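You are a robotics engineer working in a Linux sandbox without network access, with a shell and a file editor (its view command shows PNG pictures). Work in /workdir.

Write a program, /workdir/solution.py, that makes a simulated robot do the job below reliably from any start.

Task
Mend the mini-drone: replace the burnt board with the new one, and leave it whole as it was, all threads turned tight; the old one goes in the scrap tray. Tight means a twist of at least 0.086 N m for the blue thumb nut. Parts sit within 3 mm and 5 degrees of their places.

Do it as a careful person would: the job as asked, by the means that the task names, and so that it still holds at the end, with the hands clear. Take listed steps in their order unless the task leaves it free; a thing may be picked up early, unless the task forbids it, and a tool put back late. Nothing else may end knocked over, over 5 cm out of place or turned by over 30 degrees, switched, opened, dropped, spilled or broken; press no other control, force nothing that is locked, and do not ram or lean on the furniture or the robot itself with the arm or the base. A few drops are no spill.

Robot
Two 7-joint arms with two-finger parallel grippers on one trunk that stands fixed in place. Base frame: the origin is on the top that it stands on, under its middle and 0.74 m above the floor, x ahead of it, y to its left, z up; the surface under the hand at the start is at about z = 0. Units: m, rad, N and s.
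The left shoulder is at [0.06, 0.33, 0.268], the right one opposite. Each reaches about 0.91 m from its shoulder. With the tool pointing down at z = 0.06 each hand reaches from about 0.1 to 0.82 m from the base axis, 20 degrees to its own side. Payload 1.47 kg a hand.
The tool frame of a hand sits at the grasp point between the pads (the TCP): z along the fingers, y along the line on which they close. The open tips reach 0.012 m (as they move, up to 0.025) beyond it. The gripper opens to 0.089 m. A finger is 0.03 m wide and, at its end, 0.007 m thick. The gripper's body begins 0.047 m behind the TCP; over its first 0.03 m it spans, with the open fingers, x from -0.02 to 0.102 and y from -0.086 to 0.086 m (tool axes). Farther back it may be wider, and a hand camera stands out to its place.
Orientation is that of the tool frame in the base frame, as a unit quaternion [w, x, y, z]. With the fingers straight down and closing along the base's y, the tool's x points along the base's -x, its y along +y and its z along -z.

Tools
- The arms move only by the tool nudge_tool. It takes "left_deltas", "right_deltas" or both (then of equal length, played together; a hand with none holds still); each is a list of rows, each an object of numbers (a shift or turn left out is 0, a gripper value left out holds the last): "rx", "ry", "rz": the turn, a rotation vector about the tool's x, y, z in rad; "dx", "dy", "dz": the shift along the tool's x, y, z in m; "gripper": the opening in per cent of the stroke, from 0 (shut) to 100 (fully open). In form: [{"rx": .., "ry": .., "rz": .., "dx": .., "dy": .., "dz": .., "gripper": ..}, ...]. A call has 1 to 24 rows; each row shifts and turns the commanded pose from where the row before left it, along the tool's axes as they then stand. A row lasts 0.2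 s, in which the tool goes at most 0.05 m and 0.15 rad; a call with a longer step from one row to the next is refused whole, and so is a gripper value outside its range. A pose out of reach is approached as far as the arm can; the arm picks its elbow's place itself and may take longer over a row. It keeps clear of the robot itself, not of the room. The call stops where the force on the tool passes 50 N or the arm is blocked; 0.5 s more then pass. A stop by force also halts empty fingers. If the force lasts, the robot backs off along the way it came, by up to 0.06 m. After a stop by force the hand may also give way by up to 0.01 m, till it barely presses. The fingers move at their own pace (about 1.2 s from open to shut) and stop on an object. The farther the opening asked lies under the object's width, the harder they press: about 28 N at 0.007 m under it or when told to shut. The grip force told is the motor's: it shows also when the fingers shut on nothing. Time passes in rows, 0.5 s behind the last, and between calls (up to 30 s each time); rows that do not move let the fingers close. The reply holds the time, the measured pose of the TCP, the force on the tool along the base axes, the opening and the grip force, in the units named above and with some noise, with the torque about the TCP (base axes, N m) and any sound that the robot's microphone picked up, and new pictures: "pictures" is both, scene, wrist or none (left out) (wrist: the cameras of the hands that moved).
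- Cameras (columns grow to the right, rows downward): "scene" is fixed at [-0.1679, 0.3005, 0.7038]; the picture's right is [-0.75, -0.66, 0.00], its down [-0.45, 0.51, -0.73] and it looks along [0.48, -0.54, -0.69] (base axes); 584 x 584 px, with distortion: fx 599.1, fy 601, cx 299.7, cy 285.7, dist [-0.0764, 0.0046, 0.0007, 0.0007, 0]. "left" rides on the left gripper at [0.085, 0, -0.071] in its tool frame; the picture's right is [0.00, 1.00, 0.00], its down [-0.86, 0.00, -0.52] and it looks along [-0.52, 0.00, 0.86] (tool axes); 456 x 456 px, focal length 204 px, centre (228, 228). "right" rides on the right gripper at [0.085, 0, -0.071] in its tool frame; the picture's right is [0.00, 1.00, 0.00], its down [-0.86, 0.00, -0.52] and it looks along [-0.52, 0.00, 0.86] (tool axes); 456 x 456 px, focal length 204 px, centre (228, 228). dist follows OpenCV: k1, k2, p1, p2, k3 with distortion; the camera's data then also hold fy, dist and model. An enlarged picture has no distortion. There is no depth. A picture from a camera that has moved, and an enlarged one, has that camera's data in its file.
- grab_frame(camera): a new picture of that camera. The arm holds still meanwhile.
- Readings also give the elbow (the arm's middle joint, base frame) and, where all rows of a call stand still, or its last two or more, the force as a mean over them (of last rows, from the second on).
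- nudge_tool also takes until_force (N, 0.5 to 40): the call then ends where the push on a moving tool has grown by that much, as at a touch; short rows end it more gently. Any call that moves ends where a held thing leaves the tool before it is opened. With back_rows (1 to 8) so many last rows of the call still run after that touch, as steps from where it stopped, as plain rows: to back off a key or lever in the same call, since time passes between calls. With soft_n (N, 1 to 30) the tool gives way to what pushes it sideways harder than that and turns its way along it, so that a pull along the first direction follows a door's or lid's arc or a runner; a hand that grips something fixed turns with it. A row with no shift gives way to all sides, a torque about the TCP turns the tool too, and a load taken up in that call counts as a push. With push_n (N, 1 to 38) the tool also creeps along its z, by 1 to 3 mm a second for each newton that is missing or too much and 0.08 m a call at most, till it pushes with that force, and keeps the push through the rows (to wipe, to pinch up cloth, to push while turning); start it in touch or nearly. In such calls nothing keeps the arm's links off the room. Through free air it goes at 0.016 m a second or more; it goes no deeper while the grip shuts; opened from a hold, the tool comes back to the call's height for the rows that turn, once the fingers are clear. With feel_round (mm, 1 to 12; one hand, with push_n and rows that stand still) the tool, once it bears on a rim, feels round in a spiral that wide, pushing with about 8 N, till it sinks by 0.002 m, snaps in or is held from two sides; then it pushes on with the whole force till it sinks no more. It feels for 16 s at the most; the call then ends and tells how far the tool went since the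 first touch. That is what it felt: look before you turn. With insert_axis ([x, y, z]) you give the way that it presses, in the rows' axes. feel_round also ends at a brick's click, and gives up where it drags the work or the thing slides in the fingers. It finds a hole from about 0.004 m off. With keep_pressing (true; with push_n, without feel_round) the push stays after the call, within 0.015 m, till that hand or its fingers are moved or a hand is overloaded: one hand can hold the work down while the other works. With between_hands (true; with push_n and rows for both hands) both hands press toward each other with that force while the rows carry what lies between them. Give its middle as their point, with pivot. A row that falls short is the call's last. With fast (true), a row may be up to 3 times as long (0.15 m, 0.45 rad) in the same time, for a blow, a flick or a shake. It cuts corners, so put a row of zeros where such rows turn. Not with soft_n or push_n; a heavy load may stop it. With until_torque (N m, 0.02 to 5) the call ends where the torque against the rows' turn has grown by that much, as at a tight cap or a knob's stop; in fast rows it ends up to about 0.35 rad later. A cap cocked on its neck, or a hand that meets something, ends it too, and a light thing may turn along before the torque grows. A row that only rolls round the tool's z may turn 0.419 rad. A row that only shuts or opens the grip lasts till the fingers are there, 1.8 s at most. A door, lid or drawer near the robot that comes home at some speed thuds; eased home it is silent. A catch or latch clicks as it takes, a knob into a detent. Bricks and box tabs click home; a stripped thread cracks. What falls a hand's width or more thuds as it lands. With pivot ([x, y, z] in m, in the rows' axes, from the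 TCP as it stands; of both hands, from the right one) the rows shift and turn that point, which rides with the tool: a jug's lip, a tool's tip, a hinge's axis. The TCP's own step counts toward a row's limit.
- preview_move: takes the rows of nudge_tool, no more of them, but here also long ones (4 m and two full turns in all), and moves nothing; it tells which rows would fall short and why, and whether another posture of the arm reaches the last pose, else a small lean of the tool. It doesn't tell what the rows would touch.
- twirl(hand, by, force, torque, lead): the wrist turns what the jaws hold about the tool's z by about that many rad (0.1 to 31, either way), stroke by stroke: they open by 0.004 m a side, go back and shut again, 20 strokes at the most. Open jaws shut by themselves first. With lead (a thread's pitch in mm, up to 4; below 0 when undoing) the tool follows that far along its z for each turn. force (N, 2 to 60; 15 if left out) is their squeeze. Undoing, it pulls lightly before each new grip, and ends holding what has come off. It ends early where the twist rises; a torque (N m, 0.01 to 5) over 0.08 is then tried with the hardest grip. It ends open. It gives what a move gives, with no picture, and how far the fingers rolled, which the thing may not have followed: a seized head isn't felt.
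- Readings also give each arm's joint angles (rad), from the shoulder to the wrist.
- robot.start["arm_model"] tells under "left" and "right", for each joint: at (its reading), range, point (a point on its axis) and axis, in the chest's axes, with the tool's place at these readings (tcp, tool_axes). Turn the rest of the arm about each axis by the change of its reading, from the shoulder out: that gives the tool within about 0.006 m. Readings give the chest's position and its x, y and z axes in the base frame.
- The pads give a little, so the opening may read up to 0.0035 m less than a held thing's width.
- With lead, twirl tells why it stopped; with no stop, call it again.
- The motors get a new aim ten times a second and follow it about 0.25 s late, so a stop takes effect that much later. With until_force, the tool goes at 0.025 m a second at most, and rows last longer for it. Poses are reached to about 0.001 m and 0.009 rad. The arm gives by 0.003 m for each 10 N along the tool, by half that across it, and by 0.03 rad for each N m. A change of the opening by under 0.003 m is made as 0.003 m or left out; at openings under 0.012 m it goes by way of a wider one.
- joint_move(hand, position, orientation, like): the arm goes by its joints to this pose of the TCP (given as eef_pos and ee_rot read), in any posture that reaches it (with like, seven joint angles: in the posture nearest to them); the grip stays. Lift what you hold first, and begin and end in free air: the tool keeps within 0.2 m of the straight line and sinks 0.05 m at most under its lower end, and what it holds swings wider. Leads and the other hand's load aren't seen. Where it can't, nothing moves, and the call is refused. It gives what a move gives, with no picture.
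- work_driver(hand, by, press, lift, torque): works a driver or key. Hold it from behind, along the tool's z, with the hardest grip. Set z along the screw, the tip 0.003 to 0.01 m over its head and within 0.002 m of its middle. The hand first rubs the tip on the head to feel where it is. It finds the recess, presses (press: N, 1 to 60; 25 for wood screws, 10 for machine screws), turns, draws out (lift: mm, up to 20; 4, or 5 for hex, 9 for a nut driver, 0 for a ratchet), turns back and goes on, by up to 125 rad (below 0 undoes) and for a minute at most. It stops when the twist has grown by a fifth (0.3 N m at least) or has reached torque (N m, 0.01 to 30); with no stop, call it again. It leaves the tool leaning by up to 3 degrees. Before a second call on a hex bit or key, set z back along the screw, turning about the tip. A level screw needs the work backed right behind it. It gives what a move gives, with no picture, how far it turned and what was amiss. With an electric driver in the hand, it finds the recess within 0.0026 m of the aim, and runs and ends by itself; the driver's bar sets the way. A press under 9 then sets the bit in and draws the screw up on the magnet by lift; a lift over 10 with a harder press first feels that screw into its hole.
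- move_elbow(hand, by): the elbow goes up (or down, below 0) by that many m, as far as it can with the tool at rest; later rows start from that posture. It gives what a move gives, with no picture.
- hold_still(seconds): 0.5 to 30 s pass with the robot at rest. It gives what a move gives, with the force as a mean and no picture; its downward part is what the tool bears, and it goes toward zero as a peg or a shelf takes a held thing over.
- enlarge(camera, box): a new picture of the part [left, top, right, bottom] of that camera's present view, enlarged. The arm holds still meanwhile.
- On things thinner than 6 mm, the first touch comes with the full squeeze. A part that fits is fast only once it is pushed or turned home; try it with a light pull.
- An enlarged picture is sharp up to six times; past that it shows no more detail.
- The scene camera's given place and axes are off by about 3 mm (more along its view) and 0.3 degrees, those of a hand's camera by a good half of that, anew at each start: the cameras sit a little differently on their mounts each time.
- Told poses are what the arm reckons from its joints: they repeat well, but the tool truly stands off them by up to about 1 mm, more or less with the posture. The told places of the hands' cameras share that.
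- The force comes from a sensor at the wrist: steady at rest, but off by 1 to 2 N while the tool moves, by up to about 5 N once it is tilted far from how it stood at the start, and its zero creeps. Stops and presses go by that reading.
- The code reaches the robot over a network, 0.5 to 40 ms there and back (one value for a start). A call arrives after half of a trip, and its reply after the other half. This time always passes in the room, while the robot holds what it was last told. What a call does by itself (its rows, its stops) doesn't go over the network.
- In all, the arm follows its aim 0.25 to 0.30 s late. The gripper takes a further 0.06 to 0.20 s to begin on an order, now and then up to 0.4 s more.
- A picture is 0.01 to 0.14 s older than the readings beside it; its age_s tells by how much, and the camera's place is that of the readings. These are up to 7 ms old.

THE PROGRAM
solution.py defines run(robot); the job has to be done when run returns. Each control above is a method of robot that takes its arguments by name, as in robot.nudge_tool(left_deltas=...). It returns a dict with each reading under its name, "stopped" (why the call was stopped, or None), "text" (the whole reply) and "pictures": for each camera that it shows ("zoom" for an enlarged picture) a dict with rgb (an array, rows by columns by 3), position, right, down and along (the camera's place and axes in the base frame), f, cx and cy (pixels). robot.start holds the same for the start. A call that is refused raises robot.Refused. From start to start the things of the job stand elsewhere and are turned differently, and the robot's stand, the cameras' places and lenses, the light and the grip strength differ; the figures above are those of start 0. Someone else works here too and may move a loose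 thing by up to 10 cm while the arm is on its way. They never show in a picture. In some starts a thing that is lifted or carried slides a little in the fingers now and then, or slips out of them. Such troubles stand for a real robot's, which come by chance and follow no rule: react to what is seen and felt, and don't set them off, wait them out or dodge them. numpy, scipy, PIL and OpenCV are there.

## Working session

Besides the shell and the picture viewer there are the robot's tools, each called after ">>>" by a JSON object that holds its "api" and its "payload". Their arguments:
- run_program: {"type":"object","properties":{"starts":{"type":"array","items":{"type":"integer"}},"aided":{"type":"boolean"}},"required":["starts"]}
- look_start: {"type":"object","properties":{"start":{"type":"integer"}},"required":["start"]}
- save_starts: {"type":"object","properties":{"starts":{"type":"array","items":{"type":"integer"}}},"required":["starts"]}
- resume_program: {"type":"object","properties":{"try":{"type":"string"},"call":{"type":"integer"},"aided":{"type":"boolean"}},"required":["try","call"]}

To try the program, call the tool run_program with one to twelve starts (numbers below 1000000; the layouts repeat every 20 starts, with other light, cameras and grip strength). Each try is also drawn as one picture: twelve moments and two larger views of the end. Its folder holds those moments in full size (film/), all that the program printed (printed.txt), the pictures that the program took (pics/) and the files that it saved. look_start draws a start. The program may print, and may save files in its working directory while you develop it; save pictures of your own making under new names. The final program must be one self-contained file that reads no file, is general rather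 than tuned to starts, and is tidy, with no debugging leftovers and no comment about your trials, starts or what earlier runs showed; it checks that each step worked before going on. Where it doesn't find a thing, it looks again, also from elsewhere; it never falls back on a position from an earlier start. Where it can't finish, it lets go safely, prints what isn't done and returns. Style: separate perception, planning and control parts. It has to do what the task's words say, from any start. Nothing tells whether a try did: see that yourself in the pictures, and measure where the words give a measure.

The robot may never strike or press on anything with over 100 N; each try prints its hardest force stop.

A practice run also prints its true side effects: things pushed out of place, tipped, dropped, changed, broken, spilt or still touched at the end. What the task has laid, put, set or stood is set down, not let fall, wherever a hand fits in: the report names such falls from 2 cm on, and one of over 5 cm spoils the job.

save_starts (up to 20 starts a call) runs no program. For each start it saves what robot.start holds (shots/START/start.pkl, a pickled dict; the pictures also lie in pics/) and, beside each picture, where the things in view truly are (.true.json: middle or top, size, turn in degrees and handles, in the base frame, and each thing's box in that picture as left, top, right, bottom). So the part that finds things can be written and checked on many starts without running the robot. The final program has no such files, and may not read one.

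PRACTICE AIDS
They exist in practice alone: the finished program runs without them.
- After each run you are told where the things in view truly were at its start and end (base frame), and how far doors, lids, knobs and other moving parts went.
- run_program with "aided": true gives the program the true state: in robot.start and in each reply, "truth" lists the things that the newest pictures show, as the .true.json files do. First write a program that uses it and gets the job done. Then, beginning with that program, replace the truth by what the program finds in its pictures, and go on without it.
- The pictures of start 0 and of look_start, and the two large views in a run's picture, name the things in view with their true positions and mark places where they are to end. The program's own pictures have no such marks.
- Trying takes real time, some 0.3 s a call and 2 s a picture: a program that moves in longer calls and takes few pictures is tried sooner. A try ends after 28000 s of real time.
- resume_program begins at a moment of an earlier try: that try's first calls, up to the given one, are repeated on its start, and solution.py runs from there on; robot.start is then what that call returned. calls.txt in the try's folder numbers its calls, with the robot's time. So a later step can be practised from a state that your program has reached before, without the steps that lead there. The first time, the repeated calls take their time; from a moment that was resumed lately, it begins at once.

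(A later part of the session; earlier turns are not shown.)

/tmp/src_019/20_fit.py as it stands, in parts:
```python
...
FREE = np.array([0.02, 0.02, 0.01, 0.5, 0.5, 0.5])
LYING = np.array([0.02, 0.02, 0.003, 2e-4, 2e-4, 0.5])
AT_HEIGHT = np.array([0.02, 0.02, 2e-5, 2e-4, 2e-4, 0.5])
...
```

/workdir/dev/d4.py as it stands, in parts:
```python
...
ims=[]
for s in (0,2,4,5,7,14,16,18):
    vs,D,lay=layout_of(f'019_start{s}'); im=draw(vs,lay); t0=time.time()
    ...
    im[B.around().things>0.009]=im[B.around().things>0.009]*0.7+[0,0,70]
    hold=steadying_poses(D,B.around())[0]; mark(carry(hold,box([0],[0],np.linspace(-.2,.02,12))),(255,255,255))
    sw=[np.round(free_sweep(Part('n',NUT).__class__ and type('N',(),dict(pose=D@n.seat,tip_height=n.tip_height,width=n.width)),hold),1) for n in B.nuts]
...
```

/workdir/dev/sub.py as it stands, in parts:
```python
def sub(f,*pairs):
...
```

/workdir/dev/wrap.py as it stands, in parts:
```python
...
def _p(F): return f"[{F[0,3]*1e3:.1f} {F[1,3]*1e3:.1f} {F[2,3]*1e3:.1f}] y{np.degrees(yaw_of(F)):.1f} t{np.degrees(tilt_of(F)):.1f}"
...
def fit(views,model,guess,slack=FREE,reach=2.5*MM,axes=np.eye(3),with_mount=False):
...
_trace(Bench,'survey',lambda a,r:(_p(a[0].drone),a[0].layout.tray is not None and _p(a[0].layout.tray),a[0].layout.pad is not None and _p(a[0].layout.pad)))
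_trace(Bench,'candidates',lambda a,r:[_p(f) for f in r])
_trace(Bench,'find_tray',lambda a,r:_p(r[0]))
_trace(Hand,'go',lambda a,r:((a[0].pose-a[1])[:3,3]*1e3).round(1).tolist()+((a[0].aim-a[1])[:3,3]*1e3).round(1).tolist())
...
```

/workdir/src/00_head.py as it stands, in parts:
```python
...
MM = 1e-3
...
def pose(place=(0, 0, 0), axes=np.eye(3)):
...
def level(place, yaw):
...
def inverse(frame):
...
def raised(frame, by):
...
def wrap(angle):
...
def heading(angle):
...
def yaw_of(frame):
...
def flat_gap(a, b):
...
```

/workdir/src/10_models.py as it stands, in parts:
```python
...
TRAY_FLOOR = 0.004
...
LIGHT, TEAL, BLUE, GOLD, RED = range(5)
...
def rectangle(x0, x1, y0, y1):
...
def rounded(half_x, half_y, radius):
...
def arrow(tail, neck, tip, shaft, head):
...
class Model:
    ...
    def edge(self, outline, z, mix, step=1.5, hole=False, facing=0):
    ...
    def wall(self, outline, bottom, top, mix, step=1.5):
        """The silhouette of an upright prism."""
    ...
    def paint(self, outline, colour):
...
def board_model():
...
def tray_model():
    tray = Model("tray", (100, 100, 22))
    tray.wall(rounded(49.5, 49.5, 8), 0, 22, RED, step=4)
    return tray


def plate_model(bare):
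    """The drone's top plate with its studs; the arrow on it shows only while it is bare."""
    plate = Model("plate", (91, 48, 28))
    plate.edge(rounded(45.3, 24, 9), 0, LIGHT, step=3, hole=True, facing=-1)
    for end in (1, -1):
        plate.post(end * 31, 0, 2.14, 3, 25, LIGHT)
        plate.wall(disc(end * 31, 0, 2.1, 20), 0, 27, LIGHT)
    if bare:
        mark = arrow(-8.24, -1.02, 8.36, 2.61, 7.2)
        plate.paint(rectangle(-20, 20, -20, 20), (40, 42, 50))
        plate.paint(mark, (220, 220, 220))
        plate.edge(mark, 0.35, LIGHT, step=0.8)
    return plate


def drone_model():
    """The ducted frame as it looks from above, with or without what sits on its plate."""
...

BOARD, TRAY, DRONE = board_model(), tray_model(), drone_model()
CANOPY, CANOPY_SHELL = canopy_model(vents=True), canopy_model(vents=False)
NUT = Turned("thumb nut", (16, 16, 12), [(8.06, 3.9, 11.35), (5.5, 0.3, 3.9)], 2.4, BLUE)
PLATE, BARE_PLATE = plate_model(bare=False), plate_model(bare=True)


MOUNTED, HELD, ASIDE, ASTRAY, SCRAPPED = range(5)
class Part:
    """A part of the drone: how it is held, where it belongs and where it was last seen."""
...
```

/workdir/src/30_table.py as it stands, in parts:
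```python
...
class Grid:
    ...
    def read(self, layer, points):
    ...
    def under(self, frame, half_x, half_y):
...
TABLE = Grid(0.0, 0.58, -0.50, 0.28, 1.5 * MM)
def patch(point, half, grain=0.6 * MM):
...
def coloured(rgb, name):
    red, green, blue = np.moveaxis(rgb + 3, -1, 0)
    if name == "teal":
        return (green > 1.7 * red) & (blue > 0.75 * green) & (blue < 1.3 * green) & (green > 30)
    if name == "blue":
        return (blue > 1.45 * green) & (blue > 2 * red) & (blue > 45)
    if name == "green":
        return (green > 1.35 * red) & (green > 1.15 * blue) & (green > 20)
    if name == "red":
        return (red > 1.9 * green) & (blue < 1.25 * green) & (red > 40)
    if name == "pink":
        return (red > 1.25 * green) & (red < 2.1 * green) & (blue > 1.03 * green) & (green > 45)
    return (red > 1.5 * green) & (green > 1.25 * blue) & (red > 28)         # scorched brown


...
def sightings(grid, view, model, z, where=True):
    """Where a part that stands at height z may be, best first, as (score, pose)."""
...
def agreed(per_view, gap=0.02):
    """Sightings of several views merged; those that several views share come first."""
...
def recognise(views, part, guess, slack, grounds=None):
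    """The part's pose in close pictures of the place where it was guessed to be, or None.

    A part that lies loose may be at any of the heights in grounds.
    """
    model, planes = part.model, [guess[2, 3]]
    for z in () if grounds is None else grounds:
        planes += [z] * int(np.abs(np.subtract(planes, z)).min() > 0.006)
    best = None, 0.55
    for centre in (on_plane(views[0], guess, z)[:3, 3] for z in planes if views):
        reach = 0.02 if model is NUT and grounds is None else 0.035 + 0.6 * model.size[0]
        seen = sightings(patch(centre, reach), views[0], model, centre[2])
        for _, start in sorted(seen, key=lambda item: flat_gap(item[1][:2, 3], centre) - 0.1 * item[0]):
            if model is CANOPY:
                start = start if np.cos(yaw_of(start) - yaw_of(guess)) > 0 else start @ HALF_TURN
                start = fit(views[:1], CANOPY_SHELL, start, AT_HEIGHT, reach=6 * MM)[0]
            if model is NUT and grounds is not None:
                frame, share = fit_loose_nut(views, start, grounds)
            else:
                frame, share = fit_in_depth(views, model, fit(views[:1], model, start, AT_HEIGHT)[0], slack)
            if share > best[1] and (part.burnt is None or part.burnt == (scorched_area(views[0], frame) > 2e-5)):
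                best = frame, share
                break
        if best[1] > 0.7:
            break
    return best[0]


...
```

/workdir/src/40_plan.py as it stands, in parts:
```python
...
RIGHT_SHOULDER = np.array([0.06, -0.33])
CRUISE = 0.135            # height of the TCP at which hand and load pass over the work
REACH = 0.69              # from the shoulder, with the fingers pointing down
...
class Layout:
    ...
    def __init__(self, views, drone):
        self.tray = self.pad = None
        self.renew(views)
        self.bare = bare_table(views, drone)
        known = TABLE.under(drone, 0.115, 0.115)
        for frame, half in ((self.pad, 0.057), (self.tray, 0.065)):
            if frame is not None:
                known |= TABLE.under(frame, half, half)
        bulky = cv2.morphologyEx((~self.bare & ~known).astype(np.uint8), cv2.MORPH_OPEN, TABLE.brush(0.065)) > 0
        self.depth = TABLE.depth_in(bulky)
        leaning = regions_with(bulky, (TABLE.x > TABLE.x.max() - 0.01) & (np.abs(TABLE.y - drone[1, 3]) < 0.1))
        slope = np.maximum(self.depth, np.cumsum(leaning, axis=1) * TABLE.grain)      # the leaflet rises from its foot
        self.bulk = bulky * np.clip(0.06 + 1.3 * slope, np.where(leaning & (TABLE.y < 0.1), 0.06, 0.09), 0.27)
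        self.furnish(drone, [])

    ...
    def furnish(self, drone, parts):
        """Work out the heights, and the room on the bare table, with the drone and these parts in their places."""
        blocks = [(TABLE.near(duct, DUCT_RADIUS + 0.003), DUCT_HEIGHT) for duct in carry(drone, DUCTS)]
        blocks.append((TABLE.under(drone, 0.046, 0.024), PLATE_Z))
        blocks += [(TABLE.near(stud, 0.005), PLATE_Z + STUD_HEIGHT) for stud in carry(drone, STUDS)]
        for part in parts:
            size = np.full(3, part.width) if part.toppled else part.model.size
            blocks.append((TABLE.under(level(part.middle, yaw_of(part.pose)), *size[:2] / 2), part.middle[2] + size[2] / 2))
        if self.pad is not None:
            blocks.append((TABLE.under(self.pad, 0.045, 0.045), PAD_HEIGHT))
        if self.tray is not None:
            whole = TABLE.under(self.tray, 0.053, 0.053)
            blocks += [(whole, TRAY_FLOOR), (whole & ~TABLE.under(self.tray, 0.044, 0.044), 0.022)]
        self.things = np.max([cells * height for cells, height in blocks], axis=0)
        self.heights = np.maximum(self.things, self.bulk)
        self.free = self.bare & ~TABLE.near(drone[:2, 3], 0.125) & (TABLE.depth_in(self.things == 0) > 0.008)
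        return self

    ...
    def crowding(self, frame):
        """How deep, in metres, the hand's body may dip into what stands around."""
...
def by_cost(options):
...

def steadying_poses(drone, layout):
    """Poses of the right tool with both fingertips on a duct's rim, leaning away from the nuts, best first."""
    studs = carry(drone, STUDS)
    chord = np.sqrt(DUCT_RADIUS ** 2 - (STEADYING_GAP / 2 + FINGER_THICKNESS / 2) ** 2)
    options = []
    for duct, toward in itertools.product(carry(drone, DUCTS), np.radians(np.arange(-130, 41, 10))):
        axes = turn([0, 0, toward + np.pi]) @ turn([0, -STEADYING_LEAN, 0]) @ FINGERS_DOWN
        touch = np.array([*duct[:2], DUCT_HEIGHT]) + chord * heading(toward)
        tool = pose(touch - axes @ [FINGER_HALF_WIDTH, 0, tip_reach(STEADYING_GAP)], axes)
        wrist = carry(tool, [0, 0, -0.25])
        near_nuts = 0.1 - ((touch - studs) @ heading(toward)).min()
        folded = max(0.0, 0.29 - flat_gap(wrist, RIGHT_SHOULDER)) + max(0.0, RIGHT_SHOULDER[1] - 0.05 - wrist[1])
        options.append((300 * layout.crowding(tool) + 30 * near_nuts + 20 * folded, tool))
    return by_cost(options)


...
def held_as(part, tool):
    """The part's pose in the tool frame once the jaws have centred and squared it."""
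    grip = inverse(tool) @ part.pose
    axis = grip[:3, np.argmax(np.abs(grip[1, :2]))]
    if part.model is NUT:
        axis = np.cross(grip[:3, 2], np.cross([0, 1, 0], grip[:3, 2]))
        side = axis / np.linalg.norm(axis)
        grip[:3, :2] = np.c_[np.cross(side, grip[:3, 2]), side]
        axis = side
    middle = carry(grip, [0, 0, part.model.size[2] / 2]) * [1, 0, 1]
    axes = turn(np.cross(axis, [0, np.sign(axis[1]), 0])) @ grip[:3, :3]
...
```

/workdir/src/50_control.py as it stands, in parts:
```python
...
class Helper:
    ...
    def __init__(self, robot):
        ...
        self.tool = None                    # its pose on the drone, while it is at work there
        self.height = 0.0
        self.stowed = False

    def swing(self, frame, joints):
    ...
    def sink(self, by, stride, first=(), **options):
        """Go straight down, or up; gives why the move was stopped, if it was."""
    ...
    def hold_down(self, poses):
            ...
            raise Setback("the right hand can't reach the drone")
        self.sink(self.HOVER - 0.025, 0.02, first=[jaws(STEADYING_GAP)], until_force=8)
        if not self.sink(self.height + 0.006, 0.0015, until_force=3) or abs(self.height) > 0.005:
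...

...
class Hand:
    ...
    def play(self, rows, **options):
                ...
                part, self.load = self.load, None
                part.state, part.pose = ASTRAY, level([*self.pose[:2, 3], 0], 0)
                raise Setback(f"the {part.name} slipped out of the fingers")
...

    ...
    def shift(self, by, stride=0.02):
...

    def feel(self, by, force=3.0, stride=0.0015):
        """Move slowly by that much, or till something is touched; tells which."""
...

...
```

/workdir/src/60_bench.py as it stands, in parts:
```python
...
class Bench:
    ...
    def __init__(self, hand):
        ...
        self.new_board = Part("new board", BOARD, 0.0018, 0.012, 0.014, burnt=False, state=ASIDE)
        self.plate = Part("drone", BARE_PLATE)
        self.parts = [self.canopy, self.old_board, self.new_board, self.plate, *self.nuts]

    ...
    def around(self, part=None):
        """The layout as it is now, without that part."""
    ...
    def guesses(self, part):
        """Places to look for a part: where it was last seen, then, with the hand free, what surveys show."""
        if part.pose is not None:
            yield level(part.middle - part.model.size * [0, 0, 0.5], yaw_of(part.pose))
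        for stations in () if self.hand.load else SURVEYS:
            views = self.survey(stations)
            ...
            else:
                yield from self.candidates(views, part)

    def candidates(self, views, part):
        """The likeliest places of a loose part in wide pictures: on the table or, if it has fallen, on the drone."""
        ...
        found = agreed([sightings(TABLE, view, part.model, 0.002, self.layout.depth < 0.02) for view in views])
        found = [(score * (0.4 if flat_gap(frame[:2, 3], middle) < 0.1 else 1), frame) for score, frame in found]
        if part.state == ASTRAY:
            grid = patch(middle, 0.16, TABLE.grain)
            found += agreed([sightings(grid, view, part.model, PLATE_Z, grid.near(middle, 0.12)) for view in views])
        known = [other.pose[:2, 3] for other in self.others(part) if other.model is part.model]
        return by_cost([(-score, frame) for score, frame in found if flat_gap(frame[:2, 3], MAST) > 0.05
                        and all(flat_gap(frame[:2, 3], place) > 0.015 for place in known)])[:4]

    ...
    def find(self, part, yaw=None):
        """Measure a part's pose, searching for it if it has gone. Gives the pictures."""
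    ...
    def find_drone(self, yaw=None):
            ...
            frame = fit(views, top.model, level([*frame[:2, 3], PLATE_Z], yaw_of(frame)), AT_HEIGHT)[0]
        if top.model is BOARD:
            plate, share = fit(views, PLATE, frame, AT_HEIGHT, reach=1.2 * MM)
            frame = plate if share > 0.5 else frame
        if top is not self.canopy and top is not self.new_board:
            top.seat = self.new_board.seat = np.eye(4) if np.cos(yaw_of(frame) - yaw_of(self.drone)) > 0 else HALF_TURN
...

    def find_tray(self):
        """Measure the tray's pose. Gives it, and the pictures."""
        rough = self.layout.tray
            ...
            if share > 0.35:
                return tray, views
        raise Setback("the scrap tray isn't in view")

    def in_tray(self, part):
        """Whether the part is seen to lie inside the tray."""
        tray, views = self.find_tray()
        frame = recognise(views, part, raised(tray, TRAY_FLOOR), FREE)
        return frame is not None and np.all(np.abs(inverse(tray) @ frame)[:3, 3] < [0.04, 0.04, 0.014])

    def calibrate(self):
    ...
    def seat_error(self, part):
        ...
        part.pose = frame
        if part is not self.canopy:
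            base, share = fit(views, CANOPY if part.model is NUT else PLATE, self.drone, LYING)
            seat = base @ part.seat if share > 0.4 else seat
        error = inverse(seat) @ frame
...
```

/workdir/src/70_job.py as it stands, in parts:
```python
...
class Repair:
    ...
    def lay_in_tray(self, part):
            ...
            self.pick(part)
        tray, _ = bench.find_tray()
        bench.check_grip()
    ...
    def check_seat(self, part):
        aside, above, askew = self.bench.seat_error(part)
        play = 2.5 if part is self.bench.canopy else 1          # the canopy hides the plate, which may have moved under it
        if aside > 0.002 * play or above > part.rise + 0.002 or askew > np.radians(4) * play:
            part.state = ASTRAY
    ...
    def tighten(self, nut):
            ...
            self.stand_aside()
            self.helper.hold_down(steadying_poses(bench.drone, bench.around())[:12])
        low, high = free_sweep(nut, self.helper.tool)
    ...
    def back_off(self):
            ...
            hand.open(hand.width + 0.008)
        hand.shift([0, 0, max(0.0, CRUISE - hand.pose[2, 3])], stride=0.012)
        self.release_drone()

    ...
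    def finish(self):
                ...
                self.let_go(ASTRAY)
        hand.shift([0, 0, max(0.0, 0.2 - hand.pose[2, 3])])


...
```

```bash
cd /workdir && sed -n 715,733p runs/020_start4/log.txt | grep -v truth | cut -c1-260; sed -n 505,524p runs/020_start4/log.txt | grep -v truth | cut -c1-200
```

```text
    fit board 2 from [107.0 -114.1 67.0] y128.8 t0.0 to [105.0 -115.2 66.3] y135.0 t9.4 0.18 
    fit board 2 from [107.2 -109.9 55.0] y128.8 t0.0 to [106.9 -111.2 54.5] y131.3 t11.4 0.17 
    fit board 2 from [107.1 -112.0 61.0] y130.0 t16.2 to [107.7 -113.1 57.6] y128.6 t3.2 0.08 
    fit board 2 from [107.0 -114.1 67.0] y130.0 t16.2 to [105.8 -116.4 68.5] y131.6 t12.1 0.16 
    fit board 2 from [107.2 -109.9 55.0] y130.0 t16.2 to [106.1 -107.1 51.6] y128.7 t14.6 0.12 
    fit board 2 from [107.1 -112.0 61.0] y127.7 t16.2 to [105.2 -111.6 60.9] y128.9 t19.3 0.12 
    fit board 2 from [107.0 -114.1 67.0] y127.7 t16.2 to [105.3 -114.2 64.3] y134.6 t11.5 0.2 
    fit board 2 from [107.2 -109.9 55.0] y127.7 t16.2 to [105.9 -111.9 59.0] y132.3 t11.4 0.23 
    fit board 2 from [107.1 -112.0 61.0] y130.0 t16.2 to [105.7 -112.1 60.1] y131.2 t16.5 0.2 
    fit board 2 from [107.0 -114.1 67.0] y130.0 t16.2 to [107.5 -117.3 67.3] y129.6 t24.8 0.24 
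    fit board 2 from [107.2 -109.9 55.0] y130.0 t16.2 to [104.4 -109.1 56.3] y133.8 t17.1 0.19 
    fit board 2 from [107.1 -112.0 61.0] y127.7 t16.2 to [107.8 -113.7 57.9] y126.8 t23.3 0.14 
    fit board 2 from [107.0 -114.1 67.0] y127.7 t16.2 to [106.3 -116.4 67.4] y125.0 t19.2 0.16 
    fit board 2 from [107.2 -109.9 55.0] y127.7 t16.2 to [108.8 -111.0 50.5] y125.9 t24.8 0.18 
233 nudge 18   t=395.6 [0.1244, -0.1407, 0.1247] q7 -0.799 E [0.11, 0.2401, 0.547] w 0.0888 F [-0.2, 0.1, 0.3] T [-0.02, -0.01, 0.0] left hand out of reach, approached as far as the arm can: row 1 (row 1: the arm would meet the other arm; short by 0.01 m and 0
##### put on the new board: the arm didn't get through: out of reach
234 nudge 1 [100]  t=396.3 [0.1245, -0.1407, 0.1246] q7 -0.799 w 0.0888 F [-0.16, 0.08, 0.26] T [-0.01, -0.03, 0.0] 
235 nudge 2   t=397.1 [0.1245, -0.1407, 0.1246] q7 -0.799 w 0.0888 F [-0.2, 0.1, 0.2] T [-0.02, -0.03, 0.0] left hand out of reach, approached as far as the arm can: row 1 (row 1: the arm would meet the other arm; short by 0.01 m and 0.0 rad)
236 move_ 0  {'hand': 'left', 'by': 0.2} t=397.9 [0.1245, -0.1407, 0.1246] q7 -0.799 E [0.111, 0.2398, 0.547] w 0.0888 F [-0.1, 0.0, 0.3] T [-0.01, -0.01, 0.0] left hand out of reach, approached as far as the arm can: row 1
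194 nudge 17   t=337.8 [0.214, -0.3155, 0.1421] q7 2.112 E [0.125, 0.0979, 0.444] w 0.0464 F [-0.09, -0.12, 0.44] T [0.01, -0.01, 0.0] 
    go [0.0, -0.1, 0.1, 0.0, -0.0, 0.0]
195 enlarge {'camera': 'left', 'box': [154, 175, 298, 319]}
196 nudge 7   t=339.8 [0.251, -0.2815, 0.142] q7 2.039 w 0.0464 F [0.26, 0.03, 0.27] T [0.0, 0.02, 0.0] 
    go [0.1, 0.2, -0.0, 0.0, 0.0, 0.0]
197 enlarge {'camera': 'left', 'box': [162, 216, 291, 345]}
    fit tray 2 from [177.0 -349.1 0.0] y86.4 t0.0 to [179.4 -350.4 -0.0] y87.2 t0.0 0.31 
##### scrap the burnt board: the scrap tray isn't in view
```

```bash
cd /workdir && cat > dev/ed.py <<'EOF'
from sub import *
sub('src/40_plan.py',
'np.clip(0.06 + 1.3 * slope, np.where(leaning & (TABLE.y < 0.1), 0.06, 0.09), 0.27)','np.clip(0.035 + 1.3 * slope, np.where(leaning & (TABLE.y < 0.1), 0, 0.09), 0.27)',
'''def steadying_poses(drone, layout):
    """Poses of the right tool with both fingertips on a duct's rim, leaning away from the nuts, best first."""
''','''def steadying_poses(drone, layout, used):
    """Poses of the right tool with both fingertips on a duct's rim, leaning away from the nuts.

    Those on the right arm's side of the drone, and away from the poses used before, come first.
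    """
''',
'''        options.append((300 * layout.crowding(tool) + 30 * near_nuts + 20 * folded, tool))
''','''        cost = 300 * layout.crowding(tool) + 30 * near_nuts + 20 * folded + 20 * max(0.0, touch[1] - drone[1, 3])
        options.append((cost + sum(flat_gap(tool[:2, 3], old[:2, 3]) < 0.03 for old in used), tool))
''',
'TABLE.under(self.tray, 0.044, 0.044), 0.022)]','TABLE.under(self.tray, 0.044, 0.044), TRAY.size[2])]')
sub('src/10_models.py',
'tray.wall(rounded(49.5, 49.5, 8), 0, 22, RED, step=4)','tray.wall(rounded(50.1, 50.1, 8), 2, 20.5, RED, step=4)',
'''def plate_model(bare):
    """The drone's top plate with its studs; the arrow on it shows only while it is bare."""
''','''def plate_model():
    """The drone's bare top plate, with its studs and its arrow."""
''',
'''    if bare:
        mark = arrow(-8.24, -1.02, 8.36, 2.61, 7.2)
        plate.paint(rectangle(-20, 20, -20, 20), (40, 42, 50))
        plate.paint(mark, (220, 220, 220))
        plate.edge(mark, 0.35, LIGHT, step=0.8)
''','''    mark = arrow(-8.24, -1.02, 8.36, 2.61, 7.2)
    plate.paint(rectangle(-20, 20, -20, 20), (40, 42, 50))
    plate.paint(mark, (220, 220, 220))
    plate.edge(mark, 0.35, LIGHT, step=0.8)
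''',
'BOARD, TRAY, DRONE = board_model(), tray_model(), drone_model()','BOARD, TRAY, PLATE, DRONE = board_model(), tray_model(), plate_model(), drone_model()',
'PLATE, BARE_PLATE = plate_model(bare=False), plate_model(bare=True)\n','')
sub('src/30_table.py',
'''        return (blue > 1.45 * green) & (blue > 2 * red) & (blue > 45)
''','''        glaring = (blue > 235) & (blue > 1.3 * red) & (blue > 1.05 * green)
        return (blue > 1.45 * green) & (blue > 2 * red) & (blue > 45) | glaring
''',
'''        seen = sightings(patch(centre, reach), views[0], model, centre[2])
        for _, start in sorted(seen, key=lambda item: flat_gap(item[1][:2, 3], centre) - 0.1 * item[0]):
''','''        seen = agreed([sightings(patch(centre, reach), view, model, centre[2]) for view in views[:2]], gap=0.003)
        starts = [start for _, start in sorted(seen, key=lambda item: flat_gap(item[1][:2, 3], centre) - 0.1 * item[0])]
        for start in starts + [level(centre, yaw_of(guess))]:
''')
sub('src/50_control.py',
'part.state, part.pose = ASTRAY, level([*self.pose[:2, 3], 0], 0)','part.state, part.pose = ASTRAY, level([*self.pose[:2, 3], 0], yaw_of(self.pose @ self.grip))',
'''        self.height = 0.0
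        self.stowed = False
''','''        self.height = 0.0                   # over that pose
        self.used = []                      # the poses in which it has held the drone so far
        self.stowed = False
''',
'''        self.sink(self.HOVER - 0.025, 0.02,''','''        self.used.append(self.tool)
        self.sink(self.HOVER - 0.025, 0.02,''',
'''    def feel(self, by, force=3.0''','''    def rise(self, height):
        """Go up to that height; from under the other arm's shoulder, out first."""
        for _ in range(3):
            self.shift([0, 0, max(0.0, height - self.pose[2, 3])], stride=0.012)
            if self.pose[2, 3] > height - 0.005:
                return
            outward = OPEN_AIR - self.pose[:2, 3]
            self.feel(0.04 * heading(np.arctan2(outward[1], outward[0])), force=6, stride=0.005)

    def feel(self, by, force=3.0''')
sub('src/40_plan.py','''CRUISE = 0.135 ''','''OPEN_AIR = np.array([0.32, 0.0])        # well clear of all three
CRUISE = 0.135 ''')
sub('src/60_bench.py',
'Part("drone", BARE_PLATE)','Part("drone", PLATE)',
'''        if top.model is BOARD:
            plate, share = fit(views, PLATE, frame, AT_HEIGHT, reach=1.2 * MM)
            frame = plate if share > 0.5 else frame
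''','',
'''        if part.pose is not None:
            yield level(part.middle - part.model.size * [0, 0, 0.5], yaw_of(part.pose))
''','''        yaw = 0.0 if part.pose is None else yaw_of(part.pose)
        if part.pose is not None:
            yield level(part.middle - part.model.size * [0, 0, 0.5], yaw)
''',
'''                yield from self.candidates(views, part)
''','''                yield from (level(place, yaw) for place in self.candidates(views, part))
''',
'''        found = [(score * (0.4 if flat_gap(frame[:2, 3], middle) < 0.1 else 1), frame) for score, frame in found]
''','''        found = [(score * (0.4 if flat_gap(frame[:2, 3], middle) < 0.1 else 1), frame) for score, frame in found
                 if part.state == ASTRAY or not TABLE.read(TABLE.under(self.drone, 0.085, 0.085), frame[:2, 3])]
''',
'''        return by_cost([(-score, frame) for score''','''        return by_cost([(-score, frame[:3, 3]) for score''',
'''        """Measure the tray's pose. Gives it, and the pictures."""''','''        """Measure the tray's pose."""''',
'''                return tray, views
''','''                return tray
''',
'''        tray, views = self.find_tray()
        frame = recognise(views, part, raised(tray, TRAY_FLOOR), FREE)
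        return frame is not None and np.all(np.abs(inverse(tray) @ frame)[:3, 3] < [0.04, 0.04, 0.014])
''','''        self.find(part)
        return np.all(np.abs(inverse(self.find_tray()) @ part.pose)[:3, 3] < [0.04, 0.04, 0.014])
''',
'''        if part is not self.canopy:
            base, share = fit(views, CANOPY if part.model is NUT else PLATE, self.drone, LYING)
''','''        if part.model is NUT:
            base, share = fit(views, CANOPY, self.drone, LYING)
''')
sub('src/70_job.py',
'tray, _ = bench.find_tray()','tray = bench.find_tray()',
'''        play = 2.5 if part is self.bench.canopy else 1          # the canopy hides the plate, which may have moved under it
''','''        play = 1 if part.model is NUT else 2.5          # the others hide the plate, which may have moved under them
''',
'steadying_poses(bench.drone, bench.around())[:12]','steadying_poses(bench.drone, bench.around(), self.helper.used)[:12]',
'''        hand.shift([0, 0, max(0.0, CRUISE - hand.pose[2, 3])], stride=0.012)
''','''        hand.rise(CRUISE)
''',
'''        hand.shift([0, 0, max(0.0, 0.2 - hand.pose[2, 3])])
''','''        hand.rise(0.2)
''')
sub('dev/wrap.py',"lambda a,r:[_p(f) for f in r])","lambda a,r:[(f*1e3).round().tolist() for f in r])","_p(r[0]))","_p(r))")
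EOF
cd dev && python ed.py; cd ..; ./build.sh dev/wrap.py; sed -i 's/B.around())\[0\]; mark(carry(hold/B.around(),[])[0]; mark(carry(hold/; s/(0,2,4,5,7,14,16,18)/(0,4,5,7,9,12,14,18)/; s/019_start{s}.); im=draw/020_start{s}'"'"' if s not in (0,18) else f'"'"'019_start{s}'"'"'); im=draw/' dev/d4.py; python dev/d4.py
```

```text
1864 solution.py
0 [(3506, np.float64(0.01)), (3090, np.float64(0.01)), (1528, np.float64(0.02)), ('R', np.float64(0.12)), (2060, np.float64(0.03))] [array([-2.6,  2.6]), array([-2.6, -0.6])] 2.7
4 [(4492, np.float64(0.01)), (4160, np.float64(0.02)), (1566, np.float64(0.0)), ('R', np.float64(0.1)), (2818, np.float64(0.02))] [array([-2.6,  2.6]), array([-2.6, -0.6])] 3.2
5 [(4158, np.float64(0.01)), (3748, np.float64(0.0)), (2104, np.float64(0.02)), ('R', np.float64(0.1)), (2954, np.float64(0.01))] [array([-2.6,  2.6]), array([-2.6, -0.7])] 3.4
7 [(2508, np.float64(0.0)), (2206, np.float64(0.04)), (562, np.float64(0.01)), ('R', np.float64(0.0)), (1262, np.float64(0.0))] [array([-2.6,  2.6]), array([0.5, 2.6])] 1.7
9 [(2342, np.float64(0.01)), (1982, np.float64(0.04)), (536, np.float64(0.02)), ('R', np.float64(0.01)), (1196, np.float64(0.0))] [array([-2.6,  2.6]), array([-2.6, -0.6])] 1.6
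12 [(3108, np.float64(0.09)), (2968, np.float64(0.02)), (1954, np.float64(0.02)), ('R', np.float64(0.06)), (2342, np.float64(0.03))] [array([-2.6,  2.6]), array([0.6, 2.6])] 2.8
14 [(2650, np.float64(0.04)), (2490, np.float64(0.02)), (418, np.float64(0.0)), ('R', np.float64(0.4)), (1450, np.float64(0.08))] [array([-2.6,  2.6]), array([0.6, 2.6])] 1.8
18 [(1972, np.float64(0.02)), (1540, np.float64(0.02)), (378, np.float64(0.0)), ('R', np.float64(0.06)), (808, np.float64(0.07))] [array([-2.6,  2.6]), array([0.4, 2.6])] 1.3
```

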